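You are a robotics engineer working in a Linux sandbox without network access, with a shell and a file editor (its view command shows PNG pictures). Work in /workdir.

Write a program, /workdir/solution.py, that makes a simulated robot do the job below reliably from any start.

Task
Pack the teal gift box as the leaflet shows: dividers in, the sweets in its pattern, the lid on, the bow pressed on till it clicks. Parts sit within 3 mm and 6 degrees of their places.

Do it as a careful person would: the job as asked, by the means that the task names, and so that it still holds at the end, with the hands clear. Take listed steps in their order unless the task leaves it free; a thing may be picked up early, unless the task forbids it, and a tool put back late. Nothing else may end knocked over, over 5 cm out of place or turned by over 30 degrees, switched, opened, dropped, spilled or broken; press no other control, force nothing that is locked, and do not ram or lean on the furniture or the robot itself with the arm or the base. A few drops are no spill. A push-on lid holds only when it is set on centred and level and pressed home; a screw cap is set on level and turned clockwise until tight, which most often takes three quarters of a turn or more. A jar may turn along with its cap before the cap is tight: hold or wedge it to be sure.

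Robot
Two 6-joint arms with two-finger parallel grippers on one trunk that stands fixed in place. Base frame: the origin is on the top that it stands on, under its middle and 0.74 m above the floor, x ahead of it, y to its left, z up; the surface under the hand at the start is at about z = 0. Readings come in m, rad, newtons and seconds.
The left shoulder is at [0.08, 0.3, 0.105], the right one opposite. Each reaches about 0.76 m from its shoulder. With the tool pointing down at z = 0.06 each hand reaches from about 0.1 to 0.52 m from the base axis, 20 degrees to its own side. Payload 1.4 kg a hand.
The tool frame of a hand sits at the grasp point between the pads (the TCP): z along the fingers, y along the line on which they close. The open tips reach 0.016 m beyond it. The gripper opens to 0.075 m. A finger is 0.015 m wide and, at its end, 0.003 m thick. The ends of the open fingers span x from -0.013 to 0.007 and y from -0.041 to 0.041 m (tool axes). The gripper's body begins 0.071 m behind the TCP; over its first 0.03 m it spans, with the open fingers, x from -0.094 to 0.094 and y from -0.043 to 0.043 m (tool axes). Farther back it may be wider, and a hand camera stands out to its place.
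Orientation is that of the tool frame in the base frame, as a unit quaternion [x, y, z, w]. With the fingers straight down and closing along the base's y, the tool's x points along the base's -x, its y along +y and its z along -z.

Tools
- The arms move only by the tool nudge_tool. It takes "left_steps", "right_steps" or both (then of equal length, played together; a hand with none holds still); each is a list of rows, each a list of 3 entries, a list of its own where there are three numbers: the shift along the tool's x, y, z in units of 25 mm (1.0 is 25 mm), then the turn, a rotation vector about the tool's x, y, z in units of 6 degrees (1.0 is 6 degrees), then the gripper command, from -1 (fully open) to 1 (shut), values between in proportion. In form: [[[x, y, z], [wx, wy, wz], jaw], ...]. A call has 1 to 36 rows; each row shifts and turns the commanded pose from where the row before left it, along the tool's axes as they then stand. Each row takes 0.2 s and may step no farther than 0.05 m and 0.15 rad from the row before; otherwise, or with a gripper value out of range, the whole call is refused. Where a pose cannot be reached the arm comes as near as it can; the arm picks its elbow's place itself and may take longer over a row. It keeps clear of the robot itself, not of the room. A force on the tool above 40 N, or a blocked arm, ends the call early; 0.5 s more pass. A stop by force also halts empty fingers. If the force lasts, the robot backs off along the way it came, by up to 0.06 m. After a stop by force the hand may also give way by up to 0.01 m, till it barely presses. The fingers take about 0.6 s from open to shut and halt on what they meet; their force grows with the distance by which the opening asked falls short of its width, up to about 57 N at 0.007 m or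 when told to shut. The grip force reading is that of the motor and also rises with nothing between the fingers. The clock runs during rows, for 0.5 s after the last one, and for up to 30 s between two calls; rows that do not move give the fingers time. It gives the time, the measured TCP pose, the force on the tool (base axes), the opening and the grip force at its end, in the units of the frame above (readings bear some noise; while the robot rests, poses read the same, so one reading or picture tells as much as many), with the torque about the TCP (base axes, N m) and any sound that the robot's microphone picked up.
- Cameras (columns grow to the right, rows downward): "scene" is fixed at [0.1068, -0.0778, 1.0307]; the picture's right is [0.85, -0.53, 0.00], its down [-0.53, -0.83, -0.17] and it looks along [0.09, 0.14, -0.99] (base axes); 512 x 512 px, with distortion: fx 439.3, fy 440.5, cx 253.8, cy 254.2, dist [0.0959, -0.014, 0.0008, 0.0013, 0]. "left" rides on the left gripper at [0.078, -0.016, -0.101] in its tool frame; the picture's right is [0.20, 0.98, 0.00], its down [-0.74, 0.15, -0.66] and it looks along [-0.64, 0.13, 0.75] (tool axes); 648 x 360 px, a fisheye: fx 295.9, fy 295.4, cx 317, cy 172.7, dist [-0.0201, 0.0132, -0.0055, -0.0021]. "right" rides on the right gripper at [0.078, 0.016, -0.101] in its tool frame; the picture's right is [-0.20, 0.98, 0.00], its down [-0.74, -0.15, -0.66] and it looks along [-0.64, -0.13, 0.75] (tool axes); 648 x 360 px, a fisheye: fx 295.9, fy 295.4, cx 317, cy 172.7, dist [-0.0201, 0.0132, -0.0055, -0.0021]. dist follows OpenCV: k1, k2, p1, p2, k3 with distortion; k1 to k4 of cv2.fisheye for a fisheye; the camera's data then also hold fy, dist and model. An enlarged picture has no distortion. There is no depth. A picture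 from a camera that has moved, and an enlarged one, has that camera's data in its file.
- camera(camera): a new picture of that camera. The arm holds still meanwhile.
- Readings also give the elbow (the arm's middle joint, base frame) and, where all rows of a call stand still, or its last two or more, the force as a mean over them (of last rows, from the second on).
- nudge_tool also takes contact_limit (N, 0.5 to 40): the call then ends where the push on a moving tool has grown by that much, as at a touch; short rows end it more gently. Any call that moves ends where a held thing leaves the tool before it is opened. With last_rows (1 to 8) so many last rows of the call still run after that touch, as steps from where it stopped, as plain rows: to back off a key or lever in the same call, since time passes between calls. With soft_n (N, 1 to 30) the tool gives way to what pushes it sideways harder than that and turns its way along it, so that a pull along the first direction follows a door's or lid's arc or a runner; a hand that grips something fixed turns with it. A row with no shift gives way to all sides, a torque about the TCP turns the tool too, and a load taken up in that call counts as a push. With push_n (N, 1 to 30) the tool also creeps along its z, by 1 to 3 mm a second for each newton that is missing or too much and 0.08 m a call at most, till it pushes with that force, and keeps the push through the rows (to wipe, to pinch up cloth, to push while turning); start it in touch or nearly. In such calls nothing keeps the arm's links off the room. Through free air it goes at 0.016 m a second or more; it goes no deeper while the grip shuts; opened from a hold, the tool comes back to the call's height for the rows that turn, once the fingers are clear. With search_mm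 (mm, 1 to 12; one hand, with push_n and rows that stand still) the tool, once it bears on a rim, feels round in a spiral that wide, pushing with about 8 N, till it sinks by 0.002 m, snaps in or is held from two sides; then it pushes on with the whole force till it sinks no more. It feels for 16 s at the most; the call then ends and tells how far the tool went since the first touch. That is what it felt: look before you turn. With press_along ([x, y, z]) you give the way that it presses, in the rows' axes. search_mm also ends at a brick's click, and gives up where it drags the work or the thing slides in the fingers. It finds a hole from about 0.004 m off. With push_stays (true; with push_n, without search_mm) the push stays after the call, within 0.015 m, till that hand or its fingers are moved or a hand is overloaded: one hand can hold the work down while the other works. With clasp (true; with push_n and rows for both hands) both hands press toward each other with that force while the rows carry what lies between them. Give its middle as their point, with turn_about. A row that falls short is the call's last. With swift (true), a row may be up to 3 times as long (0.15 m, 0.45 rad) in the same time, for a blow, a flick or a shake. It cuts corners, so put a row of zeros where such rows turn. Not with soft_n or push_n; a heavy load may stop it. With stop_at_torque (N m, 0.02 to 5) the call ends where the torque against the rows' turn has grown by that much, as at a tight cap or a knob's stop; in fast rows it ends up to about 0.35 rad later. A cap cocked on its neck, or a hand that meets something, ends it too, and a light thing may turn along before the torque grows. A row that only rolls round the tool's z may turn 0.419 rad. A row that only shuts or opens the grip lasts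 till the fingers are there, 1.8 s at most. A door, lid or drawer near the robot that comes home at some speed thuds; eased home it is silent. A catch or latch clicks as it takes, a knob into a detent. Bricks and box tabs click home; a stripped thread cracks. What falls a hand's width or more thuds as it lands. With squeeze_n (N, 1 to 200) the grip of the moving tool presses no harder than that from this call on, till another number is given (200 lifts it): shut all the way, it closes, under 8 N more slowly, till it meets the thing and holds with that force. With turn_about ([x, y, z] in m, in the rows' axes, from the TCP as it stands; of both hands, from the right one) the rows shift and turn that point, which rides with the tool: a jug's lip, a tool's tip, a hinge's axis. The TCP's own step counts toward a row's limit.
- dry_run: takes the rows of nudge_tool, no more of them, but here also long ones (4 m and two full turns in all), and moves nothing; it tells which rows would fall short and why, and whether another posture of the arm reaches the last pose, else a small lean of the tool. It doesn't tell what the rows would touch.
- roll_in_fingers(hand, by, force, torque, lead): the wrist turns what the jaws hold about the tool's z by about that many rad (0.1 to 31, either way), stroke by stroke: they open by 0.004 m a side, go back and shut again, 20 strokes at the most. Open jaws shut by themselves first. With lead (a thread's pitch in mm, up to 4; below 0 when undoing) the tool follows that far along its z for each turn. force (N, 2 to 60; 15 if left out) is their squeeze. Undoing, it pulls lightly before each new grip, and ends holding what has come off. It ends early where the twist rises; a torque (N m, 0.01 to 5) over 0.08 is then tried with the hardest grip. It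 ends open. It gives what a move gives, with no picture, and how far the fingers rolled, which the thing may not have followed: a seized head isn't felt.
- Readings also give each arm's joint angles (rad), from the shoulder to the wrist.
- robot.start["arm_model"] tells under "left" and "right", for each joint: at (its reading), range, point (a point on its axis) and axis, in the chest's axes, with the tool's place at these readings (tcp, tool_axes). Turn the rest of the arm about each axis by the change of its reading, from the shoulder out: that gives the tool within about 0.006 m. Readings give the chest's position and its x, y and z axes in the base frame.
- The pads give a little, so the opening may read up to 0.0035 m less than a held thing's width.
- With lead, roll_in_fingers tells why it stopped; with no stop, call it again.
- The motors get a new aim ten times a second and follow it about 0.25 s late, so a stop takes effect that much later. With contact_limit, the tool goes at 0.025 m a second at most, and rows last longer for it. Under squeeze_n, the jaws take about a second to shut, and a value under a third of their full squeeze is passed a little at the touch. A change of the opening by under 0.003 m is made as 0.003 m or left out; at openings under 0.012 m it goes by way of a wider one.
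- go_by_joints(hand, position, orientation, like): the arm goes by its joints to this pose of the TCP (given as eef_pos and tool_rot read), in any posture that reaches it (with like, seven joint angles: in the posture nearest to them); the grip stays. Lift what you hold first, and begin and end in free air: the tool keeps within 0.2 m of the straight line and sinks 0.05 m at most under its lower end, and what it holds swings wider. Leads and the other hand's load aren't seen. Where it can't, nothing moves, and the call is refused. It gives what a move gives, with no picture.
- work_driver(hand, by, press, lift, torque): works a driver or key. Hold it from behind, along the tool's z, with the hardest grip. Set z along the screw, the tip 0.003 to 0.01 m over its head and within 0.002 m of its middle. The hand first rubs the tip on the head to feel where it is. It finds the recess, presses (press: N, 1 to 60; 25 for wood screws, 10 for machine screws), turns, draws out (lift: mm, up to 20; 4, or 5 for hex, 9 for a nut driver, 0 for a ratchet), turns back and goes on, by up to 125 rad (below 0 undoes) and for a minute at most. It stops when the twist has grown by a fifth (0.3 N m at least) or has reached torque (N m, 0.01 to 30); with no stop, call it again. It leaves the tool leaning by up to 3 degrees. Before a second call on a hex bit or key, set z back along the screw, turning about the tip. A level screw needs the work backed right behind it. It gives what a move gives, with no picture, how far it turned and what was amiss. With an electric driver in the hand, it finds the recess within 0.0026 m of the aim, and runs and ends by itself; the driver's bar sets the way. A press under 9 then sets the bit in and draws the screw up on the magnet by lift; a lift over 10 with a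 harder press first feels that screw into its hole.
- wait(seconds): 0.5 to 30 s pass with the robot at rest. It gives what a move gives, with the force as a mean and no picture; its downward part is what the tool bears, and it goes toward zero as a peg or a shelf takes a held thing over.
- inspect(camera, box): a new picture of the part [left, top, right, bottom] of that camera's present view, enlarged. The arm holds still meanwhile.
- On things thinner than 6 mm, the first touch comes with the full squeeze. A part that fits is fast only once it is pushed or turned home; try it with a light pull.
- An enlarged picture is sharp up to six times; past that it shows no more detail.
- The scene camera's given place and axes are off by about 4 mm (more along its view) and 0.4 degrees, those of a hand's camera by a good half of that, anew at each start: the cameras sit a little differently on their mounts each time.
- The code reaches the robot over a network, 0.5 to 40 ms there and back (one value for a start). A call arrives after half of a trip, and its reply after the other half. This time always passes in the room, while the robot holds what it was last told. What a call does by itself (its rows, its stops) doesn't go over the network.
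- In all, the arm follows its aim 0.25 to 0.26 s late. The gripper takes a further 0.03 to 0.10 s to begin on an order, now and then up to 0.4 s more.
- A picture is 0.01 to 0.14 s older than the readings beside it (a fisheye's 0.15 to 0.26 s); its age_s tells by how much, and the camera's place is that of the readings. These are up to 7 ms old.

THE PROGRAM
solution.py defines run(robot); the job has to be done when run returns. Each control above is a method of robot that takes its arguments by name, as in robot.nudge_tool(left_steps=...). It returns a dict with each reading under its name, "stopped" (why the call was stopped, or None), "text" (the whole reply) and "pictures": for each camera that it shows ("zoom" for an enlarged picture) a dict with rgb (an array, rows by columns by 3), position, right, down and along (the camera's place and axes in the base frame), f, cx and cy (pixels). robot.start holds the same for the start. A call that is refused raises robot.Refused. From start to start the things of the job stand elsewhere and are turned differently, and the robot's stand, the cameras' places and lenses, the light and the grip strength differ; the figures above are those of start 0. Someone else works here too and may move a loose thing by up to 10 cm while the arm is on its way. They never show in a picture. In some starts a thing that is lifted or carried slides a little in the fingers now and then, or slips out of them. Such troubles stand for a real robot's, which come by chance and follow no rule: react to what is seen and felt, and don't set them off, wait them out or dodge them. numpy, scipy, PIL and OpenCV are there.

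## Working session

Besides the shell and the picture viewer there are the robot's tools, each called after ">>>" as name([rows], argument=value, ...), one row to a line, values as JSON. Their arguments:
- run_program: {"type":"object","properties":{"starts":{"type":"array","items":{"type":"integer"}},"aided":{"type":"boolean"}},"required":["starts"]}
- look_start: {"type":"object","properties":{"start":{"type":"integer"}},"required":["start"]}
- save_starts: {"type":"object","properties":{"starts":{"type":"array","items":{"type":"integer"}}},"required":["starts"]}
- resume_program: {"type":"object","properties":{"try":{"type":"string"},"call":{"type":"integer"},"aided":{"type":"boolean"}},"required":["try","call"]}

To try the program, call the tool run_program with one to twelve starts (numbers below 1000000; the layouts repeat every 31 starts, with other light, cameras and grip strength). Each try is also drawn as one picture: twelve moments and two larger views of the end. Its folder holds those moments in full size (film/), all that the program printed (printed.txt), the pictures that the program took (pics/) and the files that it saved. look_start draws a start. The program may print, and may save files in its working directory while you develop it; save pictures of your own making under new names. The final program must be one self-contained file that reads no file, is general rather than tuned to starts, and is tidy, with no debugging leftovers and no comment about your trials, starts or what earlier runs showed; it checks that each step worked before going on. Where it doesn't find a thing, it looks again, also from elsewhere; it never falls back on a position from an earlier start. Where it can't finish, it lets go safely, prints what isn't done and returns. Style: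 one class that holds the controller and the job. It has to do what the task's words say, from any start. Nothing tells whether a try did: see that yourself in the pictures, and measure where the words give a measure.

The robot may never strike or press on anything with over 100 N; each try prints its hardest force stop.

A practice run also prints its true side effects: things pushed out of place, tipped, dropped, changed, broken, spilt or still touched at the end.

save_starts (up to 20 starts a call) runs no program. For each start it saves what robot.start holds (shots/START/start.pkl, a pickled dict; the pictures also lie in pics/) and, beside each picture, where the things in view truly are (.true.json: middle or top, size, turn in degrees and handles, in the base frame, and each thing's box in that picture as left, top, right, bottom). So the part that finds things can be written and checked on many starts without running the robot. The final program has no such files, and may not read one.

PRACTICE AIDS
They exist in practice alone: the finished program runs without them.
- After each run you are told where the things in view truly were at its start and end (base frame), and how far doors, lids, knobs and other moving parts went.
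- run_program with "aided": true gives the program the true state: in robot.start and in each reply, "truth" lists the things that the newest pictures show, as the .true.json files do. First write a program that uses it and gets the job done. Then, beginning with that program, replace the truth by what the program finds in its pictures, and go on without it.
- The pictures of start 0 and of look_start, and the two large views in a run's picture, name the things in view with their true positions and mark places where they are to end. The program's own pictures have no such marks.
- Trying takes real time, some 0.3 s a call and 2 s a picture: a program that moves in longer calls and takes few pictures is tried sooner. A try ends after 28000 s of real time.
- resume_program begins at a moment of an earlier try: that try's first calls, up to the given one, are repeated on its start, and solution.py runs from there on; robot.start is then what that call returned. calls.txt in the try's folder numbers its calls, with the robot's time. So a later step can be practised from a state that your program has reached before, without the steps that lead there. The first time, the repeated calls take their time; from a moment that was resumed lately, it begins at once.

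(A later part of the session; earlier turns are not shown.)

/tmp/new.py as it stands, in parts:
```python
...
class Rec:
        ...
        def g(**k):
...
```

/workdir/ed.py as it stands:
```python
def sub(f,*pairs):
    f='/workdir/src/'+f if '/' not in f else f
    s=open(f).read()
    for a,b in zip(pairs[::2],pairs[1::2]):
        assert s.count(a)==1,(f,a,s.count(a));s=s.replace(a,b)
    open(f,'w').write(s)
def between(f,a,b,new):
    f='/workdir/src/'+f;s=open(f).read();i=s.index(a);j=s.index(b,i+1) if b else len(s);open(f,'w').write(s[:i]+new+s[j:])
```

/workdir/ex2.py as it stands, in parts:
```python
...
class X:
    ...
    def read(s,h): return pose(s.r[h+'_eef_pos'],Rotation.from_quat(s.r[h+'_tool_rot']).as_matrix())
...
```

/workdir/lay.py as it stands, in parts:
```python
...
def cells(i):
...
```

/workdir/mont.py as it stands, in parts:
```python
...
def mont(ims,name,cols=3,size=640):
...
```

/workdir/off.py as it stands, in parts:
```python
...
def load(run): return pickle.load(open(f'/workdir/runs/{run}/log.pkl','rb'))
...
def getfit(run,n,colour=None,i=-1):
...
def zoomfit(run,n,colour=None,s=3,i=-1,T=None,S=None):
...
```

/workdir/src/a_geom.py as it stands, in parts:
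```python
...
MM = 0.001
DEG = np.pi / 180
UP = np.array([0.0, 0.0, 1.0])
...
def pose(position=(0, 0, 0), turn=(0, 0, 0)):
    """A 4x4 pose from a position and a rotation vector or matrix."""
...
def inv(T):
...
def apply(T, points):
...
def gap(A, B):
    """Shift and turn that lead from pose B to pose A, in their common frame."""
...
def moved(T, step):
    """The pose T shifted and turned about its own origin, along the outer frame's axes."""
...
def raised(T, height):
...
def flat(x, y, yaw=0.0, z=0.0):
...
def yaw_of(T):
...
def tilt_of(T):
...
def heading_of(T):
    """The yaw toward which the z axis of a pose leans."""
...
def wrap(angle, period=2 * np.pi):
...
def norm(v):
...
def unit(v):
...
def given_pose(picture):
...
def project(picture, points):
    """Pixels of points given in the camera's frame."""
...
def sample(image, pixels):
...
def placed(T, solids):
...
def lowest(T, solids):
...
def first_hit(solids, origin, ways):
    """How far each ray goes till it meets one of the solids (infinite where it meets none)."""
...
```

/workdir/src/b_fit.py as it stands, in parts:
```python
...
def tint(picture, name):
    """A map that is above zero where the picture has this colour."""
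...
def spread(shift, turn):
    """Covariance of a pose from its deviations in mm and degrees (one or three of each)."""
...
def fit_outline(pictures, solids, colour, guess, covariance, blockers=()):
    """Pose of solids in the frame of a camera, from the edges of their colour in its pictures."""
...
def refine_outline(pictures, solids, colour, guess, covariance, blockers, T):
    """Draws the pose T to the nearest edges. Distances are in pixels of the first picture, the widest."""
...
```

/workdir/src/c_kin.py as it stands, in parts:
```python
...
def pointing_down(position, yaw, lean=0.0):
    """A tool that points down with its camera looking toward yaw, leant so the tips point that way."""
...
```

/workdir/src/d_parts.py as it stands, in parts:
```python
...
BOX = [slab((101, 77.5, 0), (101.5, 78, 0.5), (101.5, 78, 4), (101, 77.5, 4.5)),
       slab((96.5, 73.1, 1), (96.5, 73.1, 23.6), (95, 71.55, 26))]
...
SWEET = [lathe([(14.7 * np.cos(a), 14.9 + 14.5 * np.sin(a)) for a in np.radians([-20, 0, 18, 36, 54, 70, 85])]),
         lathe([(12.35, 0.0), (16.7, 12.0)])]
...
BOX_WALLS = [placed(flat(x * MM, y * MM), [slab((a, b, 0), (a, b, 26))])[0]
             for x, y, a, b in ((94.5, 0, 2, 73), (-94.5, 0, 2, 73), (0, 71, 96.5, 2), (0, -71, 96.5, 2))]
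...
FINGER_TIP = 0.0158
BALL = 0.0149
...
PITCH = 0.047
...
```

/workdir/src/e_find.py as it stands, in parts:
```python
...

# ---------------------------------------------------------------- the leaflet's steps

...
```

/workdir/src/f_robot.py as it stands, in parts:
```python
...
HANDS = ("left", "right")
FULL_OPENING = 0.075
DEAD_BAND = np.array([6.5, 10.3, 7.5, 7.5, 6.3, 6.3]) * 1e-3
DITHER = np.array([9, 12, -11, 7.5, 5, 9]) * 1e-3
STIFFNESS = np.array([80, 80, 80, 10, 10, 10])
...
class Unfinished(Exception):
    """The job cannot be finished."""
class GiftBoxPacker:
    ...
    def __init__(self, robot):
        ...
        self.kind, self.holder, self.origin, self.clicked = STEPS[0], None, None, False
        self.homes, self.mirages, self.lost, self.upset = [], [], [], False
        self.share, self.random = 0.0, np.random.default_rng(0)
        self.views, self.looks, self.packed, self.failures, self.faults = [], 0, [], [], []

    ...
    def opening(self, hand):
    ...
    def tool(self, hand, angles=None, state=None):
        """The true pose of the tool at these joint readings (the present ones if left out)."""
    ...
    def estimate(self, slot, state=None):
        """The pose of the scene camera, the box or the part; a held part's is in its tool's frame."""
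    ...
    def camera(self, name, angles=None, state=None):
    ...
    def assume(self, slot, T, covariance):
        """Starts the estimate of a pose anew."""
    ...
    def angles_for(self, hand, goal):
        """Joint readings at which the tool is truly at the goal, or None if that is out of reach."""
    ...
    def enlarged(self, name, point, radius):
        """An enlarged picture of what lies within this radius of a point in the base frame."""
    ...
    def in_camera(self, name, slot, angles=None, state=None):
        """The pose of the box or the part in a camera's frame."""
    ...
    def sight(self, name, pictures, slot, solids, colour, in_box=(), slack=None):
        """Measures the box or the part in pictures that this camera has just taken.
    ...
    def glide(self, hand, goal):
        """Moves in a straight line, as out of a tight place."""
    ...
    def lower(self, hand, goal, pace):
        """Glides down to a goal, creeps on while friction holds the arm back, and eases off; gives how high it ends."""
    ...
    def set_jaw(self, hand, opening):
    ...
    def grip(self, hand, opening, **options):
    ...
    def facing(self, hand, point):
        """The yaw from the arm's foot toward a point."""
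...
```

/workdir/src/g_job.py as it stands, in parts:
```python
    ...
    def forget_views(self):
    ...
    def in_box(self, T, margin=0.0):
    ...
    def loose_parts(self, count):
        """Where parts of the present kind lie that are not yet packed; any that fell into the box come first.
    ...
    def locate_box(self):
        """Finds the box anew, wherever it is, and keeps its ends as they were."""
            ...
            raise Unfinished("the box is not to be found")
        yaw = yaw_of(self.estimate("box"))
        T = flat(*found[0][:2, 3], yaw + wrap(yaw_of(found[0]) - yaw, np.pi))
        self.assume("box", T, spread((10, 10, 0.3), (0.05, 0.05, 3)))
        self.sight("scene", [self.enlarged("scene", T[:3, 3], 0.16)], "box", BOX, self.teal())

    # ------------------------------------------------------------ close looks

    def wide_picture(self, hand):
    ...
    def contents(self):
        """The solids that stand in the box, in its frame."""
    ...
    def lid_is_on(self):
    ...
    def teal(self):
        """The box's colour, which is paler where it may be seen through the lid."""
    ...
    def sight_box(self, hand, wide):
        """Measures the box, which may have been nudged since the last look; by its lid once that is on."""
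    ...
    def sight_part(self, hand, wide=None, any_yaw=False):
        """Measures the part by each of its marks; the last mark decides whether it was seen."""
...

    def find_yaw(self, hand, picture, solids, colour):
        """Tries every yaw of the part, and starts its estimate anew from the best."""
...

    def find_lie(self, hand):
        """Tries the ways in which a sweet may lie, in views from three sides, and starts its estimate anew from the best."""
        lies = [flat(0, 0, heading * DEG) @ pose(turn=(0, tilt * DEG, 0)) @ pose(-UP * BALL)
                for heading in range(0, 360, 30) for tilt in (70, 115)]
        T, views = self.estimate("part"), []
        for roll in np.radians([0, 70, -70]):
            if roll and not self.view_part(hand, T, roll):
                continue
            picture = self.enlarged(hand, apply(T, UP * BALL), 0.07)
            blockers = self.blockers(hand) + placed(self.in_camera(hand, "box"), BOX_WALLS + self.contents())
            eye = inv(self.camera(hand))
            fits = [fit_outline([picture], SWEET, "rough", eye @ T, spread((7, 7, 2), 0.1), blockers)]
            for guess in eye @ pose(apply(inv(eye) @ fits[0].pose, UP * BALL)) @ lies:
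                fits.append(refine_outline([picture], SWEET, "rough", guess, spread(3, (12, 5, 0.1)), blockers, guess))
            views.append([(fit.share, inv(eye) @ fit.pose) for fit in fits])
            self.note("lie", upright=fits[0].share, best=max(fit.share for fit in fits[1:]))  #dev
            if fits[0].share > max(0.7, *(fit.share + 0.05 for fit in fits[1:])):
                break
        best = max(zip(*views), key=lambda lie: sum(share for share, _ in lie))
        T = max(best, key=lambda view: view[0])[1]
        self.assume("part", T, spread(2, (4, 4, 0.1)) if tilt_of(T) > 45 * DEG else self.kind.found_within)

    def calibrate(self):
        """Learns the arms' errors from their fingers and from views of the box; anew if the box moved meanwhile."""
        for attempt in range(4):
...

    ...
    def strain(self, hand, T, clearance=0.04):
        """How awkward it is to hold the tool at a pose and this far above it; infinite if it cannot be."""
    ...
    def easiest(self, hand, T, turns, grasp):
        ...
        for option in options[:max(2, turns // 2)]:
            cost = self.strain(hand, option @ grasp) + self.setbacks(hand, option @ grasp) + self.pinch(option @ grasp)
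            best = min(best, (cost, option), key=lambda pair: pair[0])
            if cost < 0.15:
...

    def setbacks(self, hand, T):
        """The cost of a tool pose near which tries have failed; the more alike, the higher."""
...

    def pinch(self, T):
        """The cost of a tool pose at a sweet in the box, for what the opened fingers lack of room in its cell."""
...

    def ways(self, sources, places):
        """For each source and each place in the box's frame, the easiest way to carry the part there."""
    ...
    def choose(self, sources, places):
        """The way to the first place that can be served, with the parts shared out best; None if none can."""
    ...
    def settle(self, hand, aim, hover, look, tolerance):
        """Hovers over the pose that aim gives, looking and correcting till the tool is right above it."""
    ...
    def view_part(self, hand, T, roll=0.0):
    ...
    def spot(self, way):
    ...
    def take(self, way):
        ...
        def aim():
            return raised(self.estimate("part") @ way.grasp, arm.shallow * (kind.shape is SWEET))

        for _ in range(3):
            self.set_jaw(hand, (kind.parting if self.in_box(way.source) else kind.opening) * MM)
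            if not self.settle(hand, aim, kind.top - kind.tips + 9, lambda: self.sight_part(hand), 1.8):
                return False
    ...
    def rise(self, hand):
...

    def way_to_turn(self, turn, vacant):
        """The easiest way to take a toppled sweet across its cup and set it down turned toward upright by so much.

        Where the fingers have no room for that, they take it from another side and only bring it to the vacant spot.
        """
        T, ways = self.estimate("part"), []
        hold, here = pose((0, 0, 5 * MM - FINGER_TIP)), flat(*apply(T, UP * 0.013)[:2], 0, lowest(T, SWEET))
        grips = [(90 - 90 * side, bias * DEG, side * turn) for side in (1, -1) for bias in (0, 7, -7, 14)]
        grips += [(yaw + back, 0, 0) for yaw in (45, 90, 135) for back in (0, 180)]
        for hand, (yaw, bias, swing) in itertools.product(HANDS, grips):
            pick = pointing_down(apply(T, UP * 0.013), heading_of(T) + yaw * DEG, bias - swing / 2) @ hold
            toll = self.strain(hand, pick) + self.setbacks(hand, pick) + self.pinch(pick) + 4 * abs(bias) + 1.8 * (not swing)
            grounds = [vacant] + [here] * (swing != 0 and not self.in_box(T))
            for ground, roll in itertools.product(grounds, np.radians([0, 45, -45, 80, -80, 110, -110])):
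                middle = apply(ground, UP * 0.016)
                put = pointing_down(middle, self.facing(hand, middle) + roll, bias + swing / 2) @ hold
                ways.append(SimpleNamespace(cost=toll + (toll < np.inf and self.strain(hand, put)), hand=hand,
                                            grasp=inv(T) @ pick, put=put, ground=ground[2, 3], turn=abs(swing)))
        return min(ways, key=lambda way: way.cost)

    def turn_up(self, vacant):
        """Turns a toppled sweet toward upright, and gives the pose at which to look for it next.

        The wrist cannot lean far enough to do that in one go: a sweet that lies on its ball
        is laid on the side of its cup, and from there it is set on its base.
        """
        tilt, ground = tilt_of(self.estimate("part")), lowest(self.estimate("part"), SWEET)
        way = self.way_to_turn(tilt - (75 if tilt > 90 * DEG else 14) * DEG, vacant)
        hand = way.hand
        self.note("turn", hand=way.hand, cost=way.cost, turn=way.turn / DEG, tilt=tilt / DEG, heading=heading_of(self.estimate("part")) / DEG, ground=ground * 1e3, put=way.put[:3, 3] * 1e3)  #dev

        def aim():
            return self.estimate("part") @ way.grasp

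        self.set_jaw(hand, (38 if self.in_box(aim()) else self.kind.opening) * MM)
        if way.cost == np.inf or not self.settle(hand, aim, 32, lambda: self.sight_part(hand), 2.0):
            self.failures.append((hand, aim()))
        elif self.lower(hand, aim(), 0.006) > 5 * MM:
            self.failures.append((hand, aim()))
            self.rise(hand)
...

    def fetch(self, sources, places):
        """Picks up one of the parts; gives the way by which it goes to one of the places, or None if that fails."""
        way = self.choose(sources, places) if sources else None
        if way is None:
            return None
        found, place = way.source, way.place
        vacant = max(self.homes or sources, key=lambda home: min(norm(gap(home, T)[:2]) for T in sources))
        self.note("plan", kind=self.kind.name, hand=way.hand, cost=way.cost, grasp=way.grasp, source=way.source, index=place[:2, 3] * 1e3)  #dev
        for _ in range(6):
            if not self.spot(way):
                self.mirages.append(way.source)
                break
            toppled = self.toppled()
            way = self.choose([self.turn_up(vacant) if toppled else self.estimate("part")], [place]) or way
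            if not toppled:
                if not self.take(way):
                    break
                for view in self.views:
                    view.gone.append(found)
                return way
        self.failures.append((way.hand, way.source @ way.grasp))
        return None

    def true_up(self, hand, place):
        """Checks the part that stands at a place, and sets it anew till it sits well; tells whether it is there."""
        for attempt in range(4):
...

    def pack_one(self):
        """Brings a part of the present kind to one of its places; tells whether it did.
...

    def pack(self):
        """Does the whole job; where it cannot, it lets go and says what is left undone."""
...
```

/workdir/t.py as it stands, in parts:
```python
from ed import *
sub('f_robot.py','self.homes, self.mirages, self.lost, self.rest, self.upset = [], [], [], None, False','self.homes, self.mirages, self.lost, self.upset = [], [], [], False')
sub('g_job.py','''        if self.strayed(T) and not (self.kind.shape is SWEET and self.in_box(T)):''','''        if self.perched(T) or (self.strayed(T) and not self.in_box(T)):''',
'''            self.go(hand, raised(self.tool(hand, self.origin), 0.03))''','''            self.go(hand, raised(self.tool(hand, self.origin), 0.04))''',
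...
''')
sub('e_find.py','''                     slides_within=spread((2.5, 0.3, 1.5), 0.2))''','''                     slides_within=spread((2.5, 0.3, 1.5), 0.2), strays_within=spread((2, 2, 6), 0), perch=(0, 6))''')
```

View /workdir/v/a.jpg

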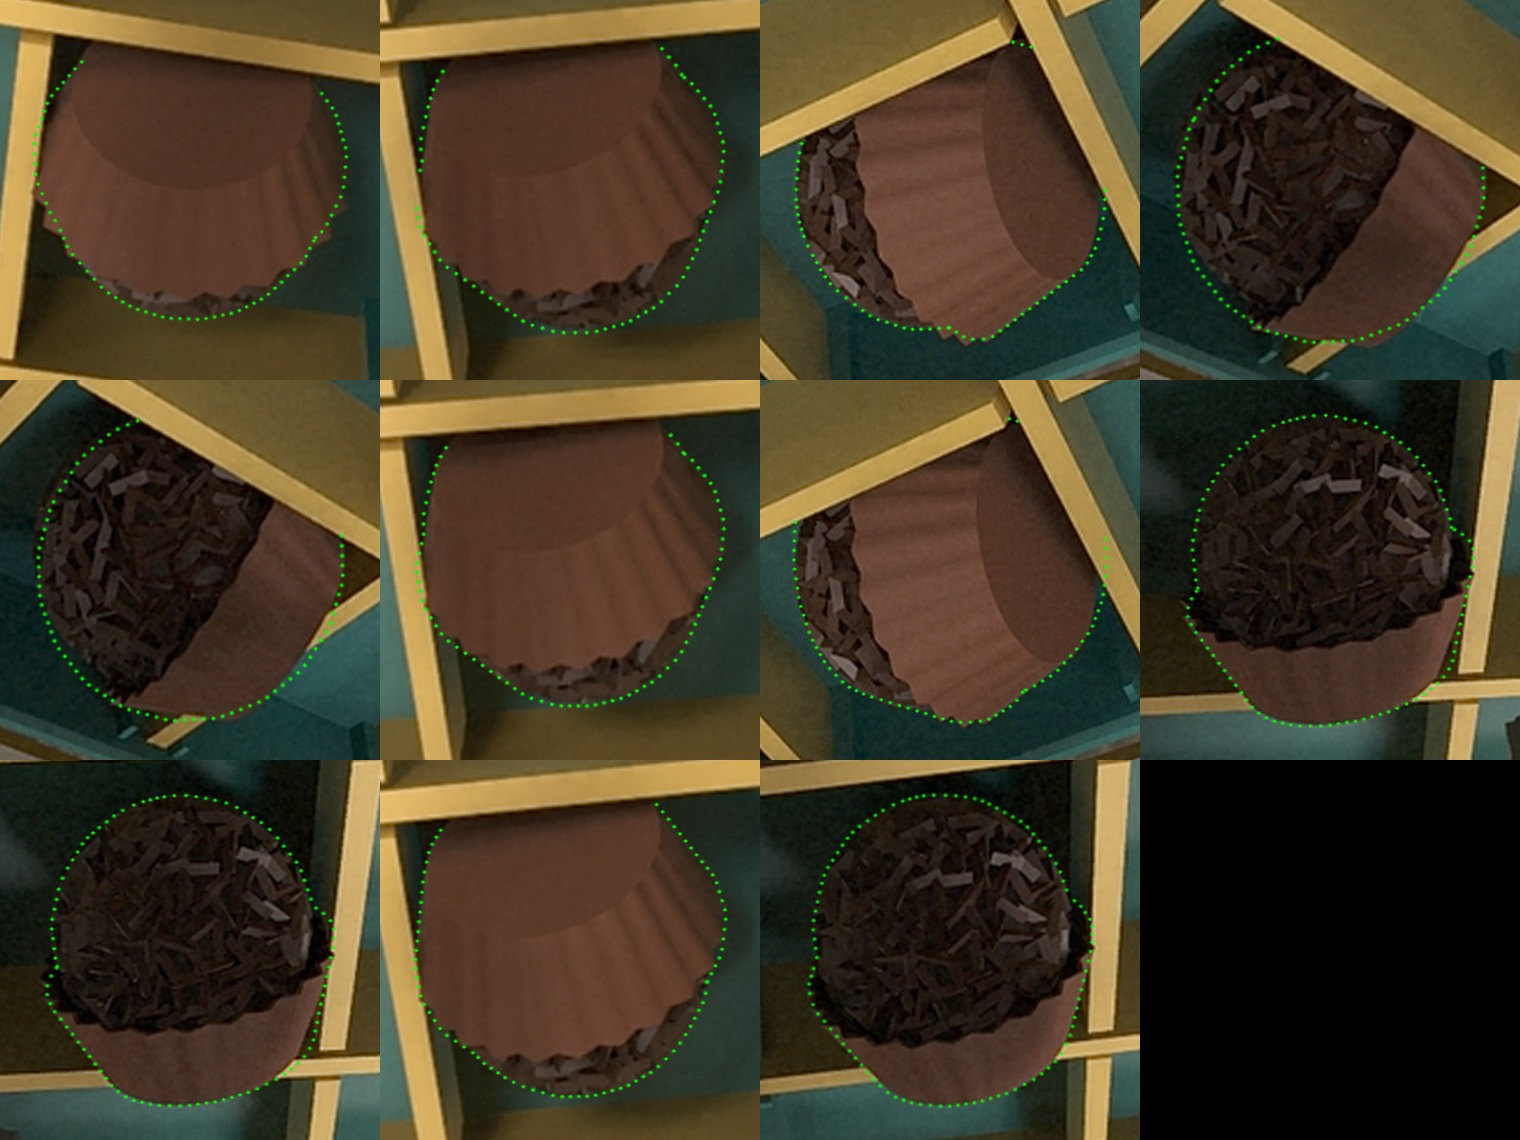

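```bash
cd /workdir && cat src/d_parts.py; sed -n 1,205p src/a_geom.py | grep -A9 -E "^def (first_hit|rays|sample|heading_of|lowest|moved|wrap|pointing_down|placed)"; grep -n "def tint" -A32 src/b_fit.py
```

```text
# ---------------------------------------------------------------- the parts and the hand

def slab(*levels):
    """A solid through level rectangles, each given as half length, half width and height in mm."""
    return solid([(i * a * MM, j * b * MM, z * MM) for a, b, z in levels for i in (-1, 1) for j in (-1, 1)])


def lathe(levels, sides=20):
    """A round solid through level circles, each given as radius and height in mm."""
    turns = np.arange(sides) * 2 * np.pi / sides
    return solid([(r * MM * np.cos(a), r * MM * np.sin(a), z * MM) for r, z in levels for a in turns])


def upright(profile, thickness):
    """A plate that stands on the x axis, from the corners (x, z) of its face in mm."""
    return solid([(x * MM, side * thickness / 2 * MM, z * MM) for x, z in profile for side in (-1, 1)])


def divider_shape(half, notches, notched_up):
    """A divider, with its origin in the middle of its lower edge."""
    cuts = [-half] + [x + side * 1.9 for x in notches for side in (-1, 1)] + [half]
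    pieces = [[(-half + 1.2, 0), (half - 1.2, 0), (half, 1.2), (half, 9), (-half, 9), (-half, 1.2)]]
    for a, b in zip(cuts[::2], cuts[1::2]):
        bevels = [(1.2, 16.8) if abs(x) == half else (1.7, 15.0) for x in (a, b)]
        pieces.append([(a, 8), (b, 8), (b, bevels[1][1]), (b - bevels[1][0], 18),
                       (a + bevels[0][0], 18), (a, bevels[0][1])])
    return [upright([(x, z if notched_up else 18 - z) for x, z in piece], 3.0) for piece in pieces]


def loop_ring(count, width, profile):
    """Ribbon loops in a ring, from the corners (radius, height) of a loop's side view in mm."""
    return [placed(flat(0, 0, 2 * np.pi * k / count), [upright(profile, width)])[0] for k in range(count)]


def wire_frame(half_length, half_width, height):
    """The four thin lines of a level rectangle, given in mm."""
    return [placed(flat(x * MM, y * MM), [slab((a, b, height - 0.15), (a, b, height + 0.15))])[0] for side in (-1, 1)
            for x, y, a, b in ((side * half_length, 0, 0.15, half_width), (0, side * half_width, half_length, 0.15))]


def finger_shapes(opening, margin=0.0):
    """Both fingers in the tool frame, grown by a margin in mm."""
    levels = [(15.8 + margin, -5.5, 0.0, 2.85), (-12, -25, 0.25, 7.55), (-38, -47, 2.3, 18.4)]
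    if margin:
        levels.append((-50, -57, 3.2, 23.0))
    return [solid([(x * MM, side * (opening / 2 + y * MM), z * MM) for z, back, inner, outer in pair
                   for x in (6.3 + margin, back - margin) for y in (inner - margin, outer + margin)])
            for pair in zip(levels, levels[1:]) for side in (-1, 1)]


PALM = placed(pose((-0.023, 0, 0)), [slab((37, 90, -42), (37, 90, -70)), slab((37, 50, -70), (37, 50, -200))])
BOX = [slab((101, 77.5, 0), (101.5, 78, 0.5), (101.5, 78, 4), (101, 77.5, 4.5)),
       slab((96.5, 73.1, 1), (96.5, 73.1, 23.6), (95, 71.55, 26))]
DIVIDERS = {"long": divider_shape(92.0, (-47, 0, 47), True), "short": divider_shape(68.5, (-23.5, 23.5), False)}
SWEET = [lathe([(14.7 * np.cos(a), 14.9 + 14.5 * np.sin(a)) for a in np.radians([-20, 0, 18, 36, 54, 70, 85])]),
         lathe([(12.35, 0.0), (16.7, 12.0)])]
STUD = [lathe([(9, 38.1), (9, 52), (7.55, 54.2)], 12)]
LID_LINES = wire_frame(100.2, 76.85, 37.3) + wire_frame(100.15, 76.65, 2.0)
BOW = (loop_ring(8, 10.0, [(4, 3.7), (19.1, 7), (20.2, 7.2), (21.4, 8.2), (22.2, 9.8), (22.5, 11.5), (22.1, 13),
                           (21.3, 13.8), (20.1, 13.7)])
       + loop_ring(6, 8.5, [(3, 13.4), (16.3, 22.7), (16.9, 23.6), (16.8, 25.2), (16.2, 27.2), (15.1, 29),
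                            (13.9, 30.2), (12.9, 30.3), (12.3, 29.4)])
       + [lathe([(12.2, 0), (14.5, 1.7), (9, 13)])])
CAMERA_HOUSING = placed(pose((0.07, 0, 0)), [slab((25, 35, -87), (25, 35, -130))])
HAND_CORNERS = MM * np.array([(10, 66, -42), (10, -66, -42), (-50, 60, -42), (-50, 0, -42), (-50, -60, -42), (97, -16, -87)])
BOX_WALLS = [placed(flat(x * MM, y * MM), [slab((a, b, 0), (a, b, 26))])[0]
             for x, y, a, b in ((94.5, 0, 2, 73), (-94.5, 0, 2, 73), (0, 71, 96.5, 2), (0, -71, 96.5, 2))]
POLE = [slab((50, 50, 0), (50, 50, 90))]
FINGER_TIP = 0.0158
BALL = 0.0149
FLOOR = 0.005
FLANGE = 0.0045
LID_TOP = 0.038
PITCH = 0.047
PATTERN = ["CKPC", "KPPK", "CPKC"]
FLAVOURS = {"C": "chocolate", "K": "coconut", "P": "pink"}
def moved(T, step):
    """The pose T shifted and turned about its own origin, along the outer frame's axes."""
    step = np.r_[step, np.zeros(6 - len(step))]
    return pose(T[:3, 3] + step[:3], pose(turn=step[3:])[:3, :3] @ T[:3, :3])


def raised(T, height):
    return moved(T, UP * height)


--
def heading_of(T):
    """The yaw toward which the z axis of a pose leans."""
    return np.arctan2(T[1, 2], T[0, 2])


def turned_about(T, point, turn):
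    return pose(point, turn) @ pose(-point) @ T


def wrap(angle, period=2 * np.pi):
    return (angle + period / 2) % period - period / 2


def norm(v):
    return np.linalg.norm(v, axis=-1)


def unit(v):
    return v / np.maximum(norm(v), 1e-12)[..., None]
--
def rays(picture, pixels):
    """Unit rays, in the camera's frame, through these pixels."""
    seen = np.asarray(pixels, float) - (picture["cx"], picture["cy"])
    seen = xy = seen / (picture["f"], picture.get("fy", picture["f"]))
    for _ in range(6 if picture.get("model") == "radial" else 0):
        xy = xy + seen - radial_warp(picture, xy)
    radius = norm(xy)
    angle = np.arctan(radius)
    for _ in range(5 if picture.get("model") == "fisheye" else 0):
        angle = np.minimum(angle + radius - lens_radius(picture, angle), 1.4)
--
def sample(image, pixels):
    flat_pixels = np.asarray(pixels, np.float32).reshape(-1, 2)
    count = len(flat_pixels)
    grid = np.zeros((count // 1000 + 1, 1000, 2), np.float32)
    grid.reshape(-1, 2)[:count] = flat_pixels
    values = cv2.remap(image, grid, None, cv2.INTER_LINEAR, borderMode=cv2.BORDER_REPLICATE)
    return values.reshape((-1,) + image.shape[2:])[:count].reshape(pixels.shape[:-1] + image.shape[2:])


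# ---------------------------------------------------------------- solids
--
def placed(T, solids):
    back = inv(T)
    return [{"corners": apply(T, s["corners"]), "planes": s["planes"] @ back,
             "edges": apply(T, s["edges"]), "sides": s["sides"] @ back} for s in solids]


def corners_of(solids):
    return np.concatenate([s["corners"] for s in solids])


def lowest(T, solids):
    return apply(T, corners_of(solids))[:, 2].min()


def veils(solids):
    """Solids in a camera's frame, drawn toward it so that they hide all that overlaps them."""
    return [solid(0.1 * s["corners"]) for s in solids]


def first_hit(solids, origin, ways):
    """How far each ray goes till it meets one of the solids (infinite where it meets none)."""
    best = np.full(len(ways), np.inf)
    for s in solids:
        slope = ways @ s["planes"][:, :3].T
        reach = -(s["planes"] @ np.r_[origin, 1]) / np.where(np.abs(slope) < 1e-12, 1e-12, slope)
        enter = np.where(slope < 0, reach, -np.inf).max(1)
        leave = np.where(slope < 0, np.inf, reach).min(1)
        best = np.where((enter < leave) & (enter > 0), np.minimum(best, enter), best)
    return best
5:def tint(picture, name):
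6-    """A map that is above zero where the picture has this colour."""
7-    maps = picture.setdefault("maps", {})
8-    if name not in maps:
9-        rgb = picture["rgb"].astype(np.float32)
10-        red, green, blue = np.moveaxis(cv2.GaussianBlur(rgb, (0, 0), 0.7), 2, 0)
11-        if name == "rgb":
12-            maps[name] = rgb
13-        elif name == "teal":
14-            maps[name] = (0.6 * green + 0.4 * blue - red) / (green + red + 12) - 0.13
15-        elif name == "veiled teal":
16-            teal = tint(picture, "teal")
17-            maps[name] = 2 * (teal - np.median(teal[(teal < -0.05) & (green >= np.median(green))]) - 0.06)
18-        elif name == "gold":
19-            maps[name] = np.minimum((green - blue) / (green + blue + 20) - 0.27,
20-                                    (green - 0.62 * red) / (red + 12))
21-        elif name == "red":
22-            maps[name] = (red - np.maximum(green, blue)) / (red + green + 12) - 0.36
23-        elif name == "trim":
24-            maps[name] = 0.5 * np.log((red + 10) * (green + 10) / (blue + 10) ** 2)
25-        elif name == "dark":
26-            maps[name] = -np.log(red + green + 10)
27-        elif name == "rough":
28-            shade = np.log(red + green + blue + 60)
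29-            grain = np.abs(shade - cv2.GaussianBlur(shade, (0, 0), 1.5))
30-            maps[name] = 0.25 * np.log(cv2.GaussianBlur(grain, (0, 0), 1.5) + 0.006)
31-    return maps[name]
32-
33-
34-def find_edges(picture, colour, pixels, normals, reach):
35-    """Per point, the offset along its normal at which the colour ends (nan where it does not)."""
36-    if colour in ("rough", "trim"):
37-        return (find_borders if colour == "rough" else find_lines)(picture, pixels, normals, reach)
```

```bash
cd /workdir && cat > p2.py <<'E'
from ed import *
sub('e_find.py','''# ---------------------------------------------------------------- the leaflet's steps''','''def grain_match(picture, T, blockers):
    """How well the rough part of a sweet's picture is its ball, and the smooth part its cup, at this pose."""
    ways = unit(np.stack(np.meshgrid(*[np.linspace(-17, 17, 35) * MM] * 2, 0), -1).reshape(-1, 3) + apply(T, UP * BALL))
    ball, cup, other = (first_hit(solids, np.zeros(3), ways) for solids in (placed(T, SWEET[:1]), placed(T, SWEET[1:]), blockers))
    shown = np.minimum(ball, cup) < other
    if not shown.any():
        return 0.0
    grain = sample(tint(picture, "rough"), project(picture, ways[shown]))
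    return np.mean((grain - grain.mean()) / (grain.std() + 0.05) * np.where(ball < cup, 1, -1)[shown])


# ---------------------------------------------------------------- the leaflet's steps''')
E
python p2.py; python build.py; cat > t61.py <<'E'
exec(open('off.py').read())
import time
ims=[]
jobs=[]
for run in sys.argv[1:]:
    calls,notes,_=load(run);ns=sorted({n for n,t,k in notes if t=='turn'});jobs+=[(run,n) for n in ns[:6]]
for run,n in jobs[:20]:
    k,P,S,B=getfit(run,n,'rough');p=P[-1];eye=inv(given_pose(p));T=inv(eye)@k['fit']['pose']
    lies=[flat(0,0,h*DEG)@pose(turn=(0,t*DEG,0))@pose(-UP*BALL) for h,t in [(0,0),(0,178)]+[(h,t) for h in range(0,360,30) for t in(70,115)]]
    t0=time.time();F=[refine_outline([p],SWEET,'rough',g,spread(3,(12,5,.1)),B,g) for g in eye@pose(apply(T,UP*BALL))@lies];t1=time.time()
    s=np.array([f.share for f in F]);g=np.array([grain_match(p,f.pose,B) for f in F])
    d=lambda i:'%d/%d s%.2f g%.2f'%(tilt_of(inv(eye)@F[i].pose)/DEG,heading_of(inv(eye)@F[i].pose)/DEG,s[i],g[i])
    c=load(run)[0];tr=[t['tilt'] for i in range(n,0,-1) for t in c[i][2].get('truth',[]) if 'sweet' in t['name'] and t['tilt']>30][:1]
    print(run,n,tr,'| share',d(s.argmax()),'| both',d((s+g).argmax()),'| up',d(0),'%.1f %.1f'%(t1-t0,time.time()-t1))
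    ims.append(zoomfit(run,n,'rough',2,T=F[(s+g).argmax()].pose))
mont(ims,'a',6,260)
E
grep -l " turn hand" runs/*/log.txt | tr '\n' ' '; python t61.py 032_start118 032_start116 030_start113 024_start98
```

```text
1905 lines
runs/029_start96/log.txt runs/030_start106/log.txt runs/030_start113/log.txt runs/032_start116/log.txt runs/032_start118/log.txt 032_start118 433 [108] | share 68/100 s0.70 g-0.28 | both 121/-174 s0.55 g0.13 | up 7/-124 s0.51 g-0.21 1.3 0.5
032_start118 446 [108] | share 113/43 s0.97 g0.09 | both 110/-75 s0.95 g0.34 | up 0/145 s0.67 g-0.23 1.4 0.6
032_start118 465 [108] | share 68/99 s0.75 g-0.29 | both 121/-170 s0.61 g0.14 | up 5/177 s0.55 g-0.16 1.3 0.5
032_start118 478 [108] | share 114/43 s0.98 g0.09 | both 114/43 s0.98 g0.09 | up 2/81 s0.44 g-0.09 1.2 0.4
032_start118 493 [108] | share 68/100 s0.70 g-0.31 | both 110/-69 s0.65 g0.22 | up 7/-15 s0.62 g-0.14 1.1 0.4
032_start118 515 [108] | share 114/-79 s0.68 g0.13 | both 113/-70 s0.66 g0.16 | up 5/-10 s0.64 g-0.18 1.2 0.5
032_start116 737 [108] | share 112/8 s0.97 g0.44 | both 112/8 s0.97 g0.44 | up 0/159 s0.69 g-0.19 1.5 0.8
032_start116 762 [108] | share 120/1 s0.84 g0.38 | both 120/1 s0.84 g0.38 | up 3/153 s0.64 g-0.19 1.7 0.7
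032_start116 787 [108] | share 110/9 s0.98 g0.47 | both 110/9 s0.98 g0.47 | up 3/157 s0.67 g-0.18 1.8 0.8
032_start116 811 [108] | share 110/9 s0.99 g0.47 | both 110/9 s0.99 g0.47 | up 2/143 s0.60 g-0.19 2.1 1.0
032_start116 836 [109] | share 110/9 s0.99 g0.47 | both 110/9 s0.99 g0.47 | up 2/25 s0.70 g-0.16 2.2 1.0
032_start116 868 [108] | share 110/-143 s0.81 g0.29 | both 110/-143 s0.81 g0.29 | up 7/64 s0.64 g-0.13 2.0 1.0
030_start113 380 [69] | share 72/168 s0.95 g0.51 | both 72/168 s0.95 g0.51 | up 2/34 s0.60 g-0.06 1.6 0.7
030_start113 569 [109] | share 104/-25 s0.94 g0.50 | both 104/-25 s0.94 g0.50 | up 9/130 s0.63 g-0.14 2.1 0.9
030_start113 591 [109] | share 104/-25 s0.98 g0.51 | both 104/-25 s0.98 g0.51 | up 7/146 s0.62 g-0.13 2.0 0.9
030_start113 611 [109] | share 104/-25 s0.96 g0.52 | both 104/-25 s0.96 g0.52 | up 9/118 s0.62 g-0.13 2.1 0.9
030_start113 633 [109] | share 104/-25 s0.96 g0.51 | both 104/-25 s0.96 g0.51 | up 9/128 s0.66 g-0.13 2.0 0.8
030_start113 653 [109] | share 104/-25 s0.95 g0.51 | both 104/-25 s0.95 g0.51 | up 9/123 s0.62 g-0.12 2.2 1.0
```

```bash
cd /workdir && cat > p2.py <<'E'
from ed import *
between('g_job.py','    def find_lie(self, hand):','    def calibrate(self):','''    def find_lie(self, hand):
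        """Tries the ways in which a sweet may lie, in views from three sides, and starts its estimate anew from the best."""
        lies = [flat(0, 0, heading * DEG) @ pose(turn=(0, tilt * DEG, 0)) @ pose(-UP * BALL)
                for heading, tilt in [*itertools.product(range(0, 360, 30), (70, 115)), (0, 175)]]
        T, views = self.estimate("part"), []
        for roll in np.radians([0, 70, -70]):
            if roll and not self.view_part(hand, T, roll):
                continue
            picture = self.enlarged(hand, apply(T, UP * BALL), 0.07)
            blockers = self.blockers(hand) + placed(self.in_camera(hand, "box"), BOX_WALLS + self.contents())
            eye = inv(self.camera(hand))
            fits = [fit_outline([picture], SWEET, "rough", eye @ T, spread((7, 7, 2), 0.1), blockers)]
            for guess in eye @ pose(apply(inv(eye) @ fits[0].pose, UP * BALL)) @ lies:
                fits.append(refine_outline([picture], SWEET, "rough", guess, spread(3, (12, 5, 0.1)), blockers, guess))
            scores = [fit.share + grain_match(picture, fit.pose, blockers) for fit in fits]
            views.append([(score, inv(eye) @ fit.pose) for score, fit in zip(scores, fits)])
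            self.note("lie", upright=scores[0], best=max(scores[1:]))  #dev
            if scores[0] > max(0.65, *scores[1:]) + 0.05:
                break
        best = max(zip(*views), key=lambda lie: sum(score for score, _ in lie))
        T = max(best, key=lambda view: view[0])[1]
        self.assume("part", T, spread(2, (4, 4, 0.1)) if tilt_of(T) > 45 * DEG else self.kind.found_within)

''')
between('g_job.py','    def pinch(self, T):','    def ways(self','''    def into_cell(self, T, opening):
        """A tool pose at a sweet, shifted till fingers at this opening in mm go into its cell; and the room they lack."""
        if self.kind.shape is not SWEET or not self.in_box(T):
            return T, 0.0
        half, box = (opening / 2 + 3.3) * MM, self.estimate("box")
        corners = apply(inv(box) @ T, [(x, y, FINGER_TIP) for x in (-0.0073, 0.0063) for y in (-half, half)])[:, :2]
        corners += wrap(corners.mean(0) - (PITCH / 2, 0), PITCH) - corners.mean(0)
        low, high = -0.0213 - corners.min(0), 0.0213 - corners.max(0)
        shift = np.where(low < high, np.minimum(np.maximum(0, low), high), (low + high) / 2)
        return moved(T, box[:3, :2] @ shift), max(0, *(low - high))

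    def pinch(self, T, opening):
        """The cost of a tool pose at a sweet, for what the fingers lack of room beside it."""
        shifted, lack = self.into_cell(T, opening)
        return (0.3 * norm(gap(shifted, T)[:3]) + lack) / MM

''')
sub('g_job.py','''            cost = self.strain(hand, option @ grasp) + self.setbacks(hand, option @ grasp) + self.pinch(option @ grasp)
''','''            tool = option @ grasp
            cost = self.strain(hand, tool) + self.setbacks(hand, tool) + self.pinch(tool, self.kind.parting + 1.5)
''',
'''            return raised(self.estimate("part") @ way.grasp, arm.shallow * (kind.shape is SWEET))
''','''            T = raised(self.estimate("part") @ way.grasp, arm.shallow * (kind.shape is SWEET))
            return self.into_cell(T, kind.parting)[0]
''')
between('g_job.py','    def way_to_turn(self','        if way.cost == np.inf or not self.settle','''    def way_to_turn(self, turn, vacant):
        """The easiest way to take a toppled sweet across its cup and set it down turned toward upright by so much.

        Where the fingers have no room for that, they take it from another side and only bring it to a vacant spot.
        """
        T, ways = self.estimate("part"), []
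        hold, here = pose((0, 0, 5 * MM - FINGER_TIP)), flat(*apply(T, UP * 0.013)[:2], 0, lowest(T, SWEET))
        square = yaw_of(self.estimate("box")) if self.in_box(T) else heading_of(T)
        grips = [(heading_of(T) + (90 - 90 * side) * DEG, bias * DEG, side * turn)
                 for side in (1, -1) for bias in (0, 7, -7, 14)]
        grips += [(square + yaw * DEG, bias * DEG, 0) for yaw in range(0, 360, 45) for bias in (0, 15)]
        for hand, (yaw, bias, swing) in itertools.product(HANDS, grips):
            pick = pointing_down(apply(T, UP * 0.013), yaw, bias - swing / 2) @ hold
            toll = (self.strain(hand, pick) + self.setbacks(hand, pick) + self.pinch(pick, CELL_OPENING)
                    + 4 * abs(bias) + 1.8 * (not swing))
            grounds = vacant + [here] * (swing != 0 and not self.in_box(T))
            for ground, roll in itertools.product(grounds, np.radians([0, 45, -45, 80, -80, 110, -110])):
                middle = apply(ground, UP * 0.016)
                put = pointing_down(middle, self.facing(hand, middle) + roll, bias + swing / 2) @ hold
                ways.append(SimpleNamespace(cost=toll + (toll < np.inf and self.strain(hand, put)), hand=hand,
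                                            grasp=inv(T) @ pick, put=put, ground=ground[2, 3], turn=abs(swing)))
        return min(ways, key=lambda way: way.cost)

    def turn_up(self, vacant):
        """Turns a toppled sweet toward upright, and gives the pose at which to look for it next.

        The wrist cannot lean far enough to do that in one go: a sweet that lies on its ball
        is laid on the side of its cup, and from there it is set on its base.
        """
        tilt, ground = tilt_of(self.estimate("part")), lowest(self.estimate("part"), SWEET)
        way = self.way_to_turn(min(tilt - (75 if tilt > 90 * DEG else 14) * DEG, 58 * DEG), vacant)
        hand = way.hand
        self.note("turn", hand=way.hand, cost=way.cost, turn=way.turn / DEG, tilt=tilt / DEG, heading=heading_of(self.estimate("part")) / DEG, ground=ground * 1e3, put=way.put[:3, 3] * 1e3)  #dev

        def aim():
            return self.into_cell(self.estimate("part") @ way.grasp, CELL_OPENING)[0]

        self.set_jaw(hand, (CELL_OPENING if self.in_box(aim()) else self.kind.opening) * MM)
''')
sub('g_job.py','''        if way.cost == np.inf or not self.settle(hand, aim, 32, lambda: self.sight_part(hand), 2.0):''',
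'''        if way.cost == np.inf or not self.settle(hand, aim, 32, lambda: self.sight_loose(hand), 2 - self.in_box(aim())):''',
'''kind.top - kind.tips + 9, lambda: self.sight_part(hand), 1.8)''','''kind.top - kind.tips + 9, lambda: self.sight_loose(hand), 1.8)''',
'''    def find_yaw(self''','''    def sight_loose(self, hand):
        """Measures a part that is to be taken, and the box too if the fingers must go into one of its cells."""
        if self.kind.shape is SWEET and self.in_box(self.estimate("part")):
            self.sight_box(hand, self.wide_picture(hand))
        return self.sight_part(hand)

    def find_yaw(self''',
'''        elif self.lower(hand, aim(), 0.006) > 5 * MM:
''','''        elif self.lower(hand, aim(), 0.006) > 7 * MM:
            self.note("blocked", miss=gap(aim(), self.tool(hand))[:3] * 1e3)  #dev
''')
between('g_job.py','    def fetch(self','    def true_up(','''    def fetch(self, sources, places):
        """Picks up one of the parts; gives the way by which it goes to one of the places, or None if that fails."""
        way = self.choose(sources, places) if sources else None
        if way is None:
            self.mirages = []
            return None
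        for view in self.views:
            view.gone.append(way.source)
        vacant = [home for home in self.homes if all(norm(gap(home, T)[:2]) > 0.035 for T in sources)]
        self.note("plan", kind=self.kind.name, hand=way.hand, cost=way.cost, grasp=way.grasp, source=way.source, index=way.place[:2, 3] * 1e3)  #dev
        for _ in range(7):
            if not self.spot(way):
                self.mirages.append(way.source)
                break
            toppled = self.toppled()
            source = self.turn_up(vacant or self.homes[:1] or sources) if toppled else self.estimate("part")
            way = self.choose([source], [way.place]) or way
            if not toppled:
                if self.take(way):
                    return way
                break
        self.failures.append((way.hand, way.source @ way.grasp))
        return None

''')
between('g_job.py','    def pack_one(self','    def pack(self)','''    def bring_box_back(self):
        """Draws the box back to where it first stood, by its wall; beside an empty cell if that can be."""
        holds = [(x * PITCH, side * 0.071, 0) for x in (-1.5, -0.5, 0.5, 1.5) for side in (-1, 1)]
        holds += [(side * 0.0945, y * PITCH, 90) for y in (-1, 0, 1) for side in (-1, 1)]
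        ways = []
        for hand, (x, y, yaw), back, lean in itertools.product(HANDS, holds, (0, 180), (0, 12, -12)):
            grasp = pointing_down((x, y, 0.018), (yaw + back) * DEG, lean * DEG) @ pose((0, 0, -FINGER_TIP))
            crowded = any(kind.shape is SWEET and norm(at[:2, 3] - (x, y)) < 0.03 for kind, at in self.packed)
            cost = sum(self.strain(hand, T @ grasp) for T in (self.estimate("box"), self.box_home))
            ways.append((cost + self.setbacks(hand, self.estimate("box") @ grasp) + 0.05 * abs(lean) + 3 * crowded, hand, grasp))
        cost, hand, grasp = min(ways, key=lambda way: way[0])
        self.note("shift", hand=hand, cost=cost, grasp=grasp, box=self.estimate("box"), home=self.box_home)  #dev

        def aim():
            return self.estimate("box") @ grasp

        self.failures.append((hand, aim()))
        self.set_jaw(hand, 0.013)
        if cost < np.inf and self.settle(hand, aim, 25, lambda: self.sight_box(hand, self.wide_picture(hand)), 1.5):
            if self.lower(hand, aim(), 0.006) < 3 * MM:
                self.grip(hand, 0, squeeze_n=200)
                self.note("wall", opening=self.opening(hand) * 1e3)  #dev
                self.glide(hand, raised(self.box_home @ grasp, MM))
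                self.grip(hand, 0.013)
            self.rise(hand)
        self.upset = True
        self.locate_box()

    def pack_one(self):
        """Brings a part of the present kind to one of its places; tells whether it did.

        A lid that fell onto the box is first laid back where it lay before, so that the sweets can be seen.
        """
        places = self.open_places(self.kind)
        sources = self.loose_parts(len(places))
        if (sources and norm(gap(self.estimate("box"), self.box_home)[:2]) > 0.025 and not self.lid_is_on()
                and not all(self.choose(sources, [place]) for place in places)):
            self.bring_box_back()
        lifting_off = self.kind.name == "lid" and any(map(self.perched, sources))
        way = self.fetch(sources, [inv(self.estimate("box")) @ self.homes[0]] if lifting_off else places)
        if way is None:
            return False
        if lifting_off:
            self.origin = self.angles_for(way.hand, way.goal @ way.grasp)
        else:
            if self.kind.name == "lid":
                self.homes = [way.source]
            if self.put(way.hand, way.place) and self.true_up(way.hand, way.place):
                return True
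        self.give_up_part()
        return False

    def pack_all(self, kind):
        """Brings a part of this kind to each of its open places; leaves off where the sweets must be seen to first.

        After a failure the table is looked over anew, unless a find has merely turned out to be no part.
        """
        self.kind, self.failures, self.mirages, self.homes, self.lost = kind, [], [], [], []
        self.homes = self.loose_parts(len(self.open_places(kind)))
        for _ in range(3 * len(kind.places) + 10):
            if kind.name == "lid" and self.upset and not any(map(self.perched, self.loose_parts(1))):
                return self.review()
            mirages = len(self.mirages)
            if not self.pack_one() and len(self.mirages) <= mirages:
                self.note("failed")  #dev
                self.forget_views()
            if not self.open_places(kind):
                return
        raise Unfinished(f"{len(self.open_places(kind))} of the {kind.name} parts could not be placed")

''')
sub('g_job.py','''        self.sight("scene", [self.enlarged("scene", T[:3, 3], 0.16)], "box", BOX, self.teal())
''','''        self.sight("scene", [self.enlarged("scene", T[:3, 3], 0.16)], "box", BOX, self.teal())
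        if self.box_home is None:
            self.box_home = flat(*T[:2, 3], yaw_of(T))
''','''        yaw = yaw_of(self.estimate("box"))
''','''        yaw = yaw_of(self.estimate("box") if self.packed or self.box_home is None else self.box_home)
''')
sub('f_robot.py','''        self.homes, self.mirages, self.lost, self.upset = [], [], [], False
''','''        self.box_home, self.homes, self.mirages, self.lost, self.upset = None, [], [], [], False
''','FULL_OPENING = 0.075\n','FULL_OPENING = 0.075\nCELL_OPENING = 35.5\n')
E
python p2.py; python build.py; cat dev.py; cat e12.py e13.py
```

```text
1964 lines


import pickle,time,traceback
np.set_printoptions(precision=1,suppress=True,linewidth=200)
NOTES=[];LOG=[]
class Rec:
    def __init__(s,robot):
        s._r=robot;s.start=robot.start;s.Refused=robot.Refused;s.calls=[];s.truth={};s._keep('start',{},robot.start)
    def _keep(s,name,k,r):
        t=r.get('text','')
        if 'heard' in t: LOG.append('%d SOUND %s'%(len(s.calls),r.get('heard','?? '+t[t.index('heard'):][:40])))
        d={a:b for a,b in r.items() if a!='pictures'}
        for c,p in r.get('pictures',{}).items(): p['id']='%03d_%s'%(len(s.calls),c)
        d['pictures']={c:{a:b for a,b in p.items() if a!='rgb'} for c,p in r.get('pictures',{}).items()}
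        s.calls.append((name,k,d));s.last=r
    def __getattr__(s,name):
        f=getattr(s._r,name)
        def g(**k):
            r=f(**k);s._keep(name,k,r);return r
        return g
def _note(self,tag,**k):
    n=len(self.robot.calls)-1;line=''
    if 'pictures' in k: k['pictures']=[p['id'] for p in k['pictures']]
    if tag=='fit':
        f=k['fit'];d=step_of(inv(k['guess'])@f['pose'])
        line='%s %s share %.2f n %d d %s %s sd %s'%(k['colour'],k['pictures'][0],f['share'],f['count'],d[:3]*1e3,d[3:]/DEG,np.sqrt(np.diag(k['prior']))[:3]*1e3)
        k['solids']=[s['corners'].astype(np.float32) for s in k['solids']];k['blockers']=[s['corners'].astype(np.float32) for s in k['blockers']]
    else: line=' '.join('%s=%s'%(a,('%s %s'%(b[:3,3]*1e3,rotvec(b)/DEG) if getattr(b,'shape',0)==(4,4) else round(float(b),3) if isinstance(b,(float,np.floating)) else b)) for a,b in k.items())
    k['box']=self.estimate('box') if 'box' in self.anchors else None
    if tag=='check' and 'truth' in self.robot.last:
        tr=self.robot.last['truth'];b=[t for t in tr if 'box' in t['name']]
        if b:
            B=flat(*b[0]['centre'][:2],b[0]['yaw']*DEG)
            if abs(wrap(yaw_of(B)-yaw_of(k['box'])))>2: B=B@flat(0,0,np.pi)
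            e=apply(inv(k['box']),self.estimate('part')[:3,3]);L=[apply(inv(B),t['centre']) for t in tr if self.kind.name in t['name']]
            if L: line+=' est %s true %s'%(e*1e3,min(L,key=lambda x:norm(x-e))*1e3)
    NOTES.append((n,tag,k));LOG.append('%d t%.0f %s %s'%(n,self.reading['t'],tag,line))
GiftBoxPacker.note=_note
def run(robot):
    rec=Rec(robot);t=time.time();p=None
    try:
        if 'RESUME' in globals():
            rec.start=pickle.load(open('/workdir/shots/%d/start.pkl'%RESUME,'rb'));p=GiftBoxPacker(rec);p.reading=rec.wait(seconds=.5)
            for h in HANDS: p.rebase(h);p.set_jaw(h,p.opening(h));p.arms[h].aside=abs(p.reading[h+'_eef_pos'][1])>.36 and p.reading[h+'_eef_pos'][0]<.2
        p=p or GiftBoxPacker(rec);(experiment if 'experiment' in globals() else GiftBoxPacker.pack)(p)
    except Exception: print(traceback.format_exc()[-120:]);LOG.append(traceback.format_exc())
    if type(robot).__name__!='Fake':
        pickle.dump((rec.calls,NOTES,p and p.state),open('log.pkl','wb'));open('log.txt','w').write('\n'.join(LOG)+'\n')
    print('real %.0f s cpu %.0f'%(time.time()-t,time.process_time()))
    return p

def experiment(p):
    p.calibrate()
    rnd=np.random.default_rng(3)
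    for kind,(l0,l1,h) in zip(STEPS[2:5]*2,[(0,50,8),(0,50,8),(0,50,8),(0,45,50),(0,45,45),(0,45,40)]):
        p.kind=kind;p.forget_views()
        found=p.search(kind.finder,kind.name,1)
        hand='right' if found[0][1,3]<0 else 'left'
        found=sorted([T for T in found if all(norm(T[:2,3]-q)>.03 for q in getattr(p,'done',[]))],key=lambda T:-abs(T[1,3])*(1 if h<20 else -1))
        T=found[0];f=p.facing(hand,T[:3,3])
        grasp=pointing_down((0,0,kind.tips*MM),0,l0*DEG)@pose((0,0,-FINGER_TIP))
        way=SimpleNamespace(hand=hand,grasp=grasp,source=flat(*T[:2,3],f,T[2,3]))
        if not p.spot(way): print('no spot');continue
        way.source=p.estimate('part')
        if not p.take(way): print('no take');continue
        spot=np.array([0.33+0.07*(len(getattr(p,'done',[]))%2),np.sign(T[1,3])*(0.12+0.09*(len(getattr(p,'done',[]))//2))]) if False else T[:2,3]
        G=pointing_down(np.r_[spot,0.021+h*MM],f+rnd.uniform(-.6,.6),l1*DEG)@pose((0,0,-FINGER_TIP))
        p.go(hand,raised(G,.03));p.lower(hand,G,.006);p.holder=None;p.grip(hand,.05,squeeze_n=200);p.rise(hand)
        tr=p.robot.camera(camera='scene');p.set_jaw(hand,FULL_OPENING)
        L=[t for t in tr['truth'] if kind.name in t['name'] and t['tilt']>20 and all(norm(t['centre'][:2]-q)>.01 for q in getattr(p,'done',[]))]
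        c=np.array(L[0]['centre']) if L else np.r_[spot,.019]
        p.done=getattr(p,'done',[])+[c[:2]]
        p.note('tipped',kind=kind.name,truth=L,at=spot)
        for roll in (0,-70,70):
            if p.view_part(hand,flat(*c[:2],0,0.004),roll*DEG):
                q=p.enlarged(hand,c,0.07)
                p.note('view',kind=kind.name,id=q['id'],camera=q['camera'],centre=c,hand=hand,mount=p.mount(hand),opening=p.opening(hand))


def experiment(p):
    p.calibrate()
    def truth(c):
        L=[t for t in p.robot.camera(camera='scene')['truth'] if 'sweet' in t['name'] and norm(t['centre'][:2]-c[:2])<.04]
        p.note('truth',t=[(t['centre'],t['tilt']) for t in L])
    for kind in STEPS[2:5]:
        p.kind=kind;p.forget_views();p.failures=[]
        found=p.search(kind.finder,kind.name,4)
        for T in sorted(found,key=lambda T:-abs(T[1,3]+.337))[:2]:
            for _ in range(4):
                way=p.choose([T],kind.places[:1])
                if not p.spot(way): p.note('nospot');break
                if tilt_of(p.estimate('part'))<.3: p.note('upright');break
                p.turn_up();c=apply(p.estimate('part'),UP*BALL);truth(c);T=flat(*c[:2],0,.004)
RESUME=96
```

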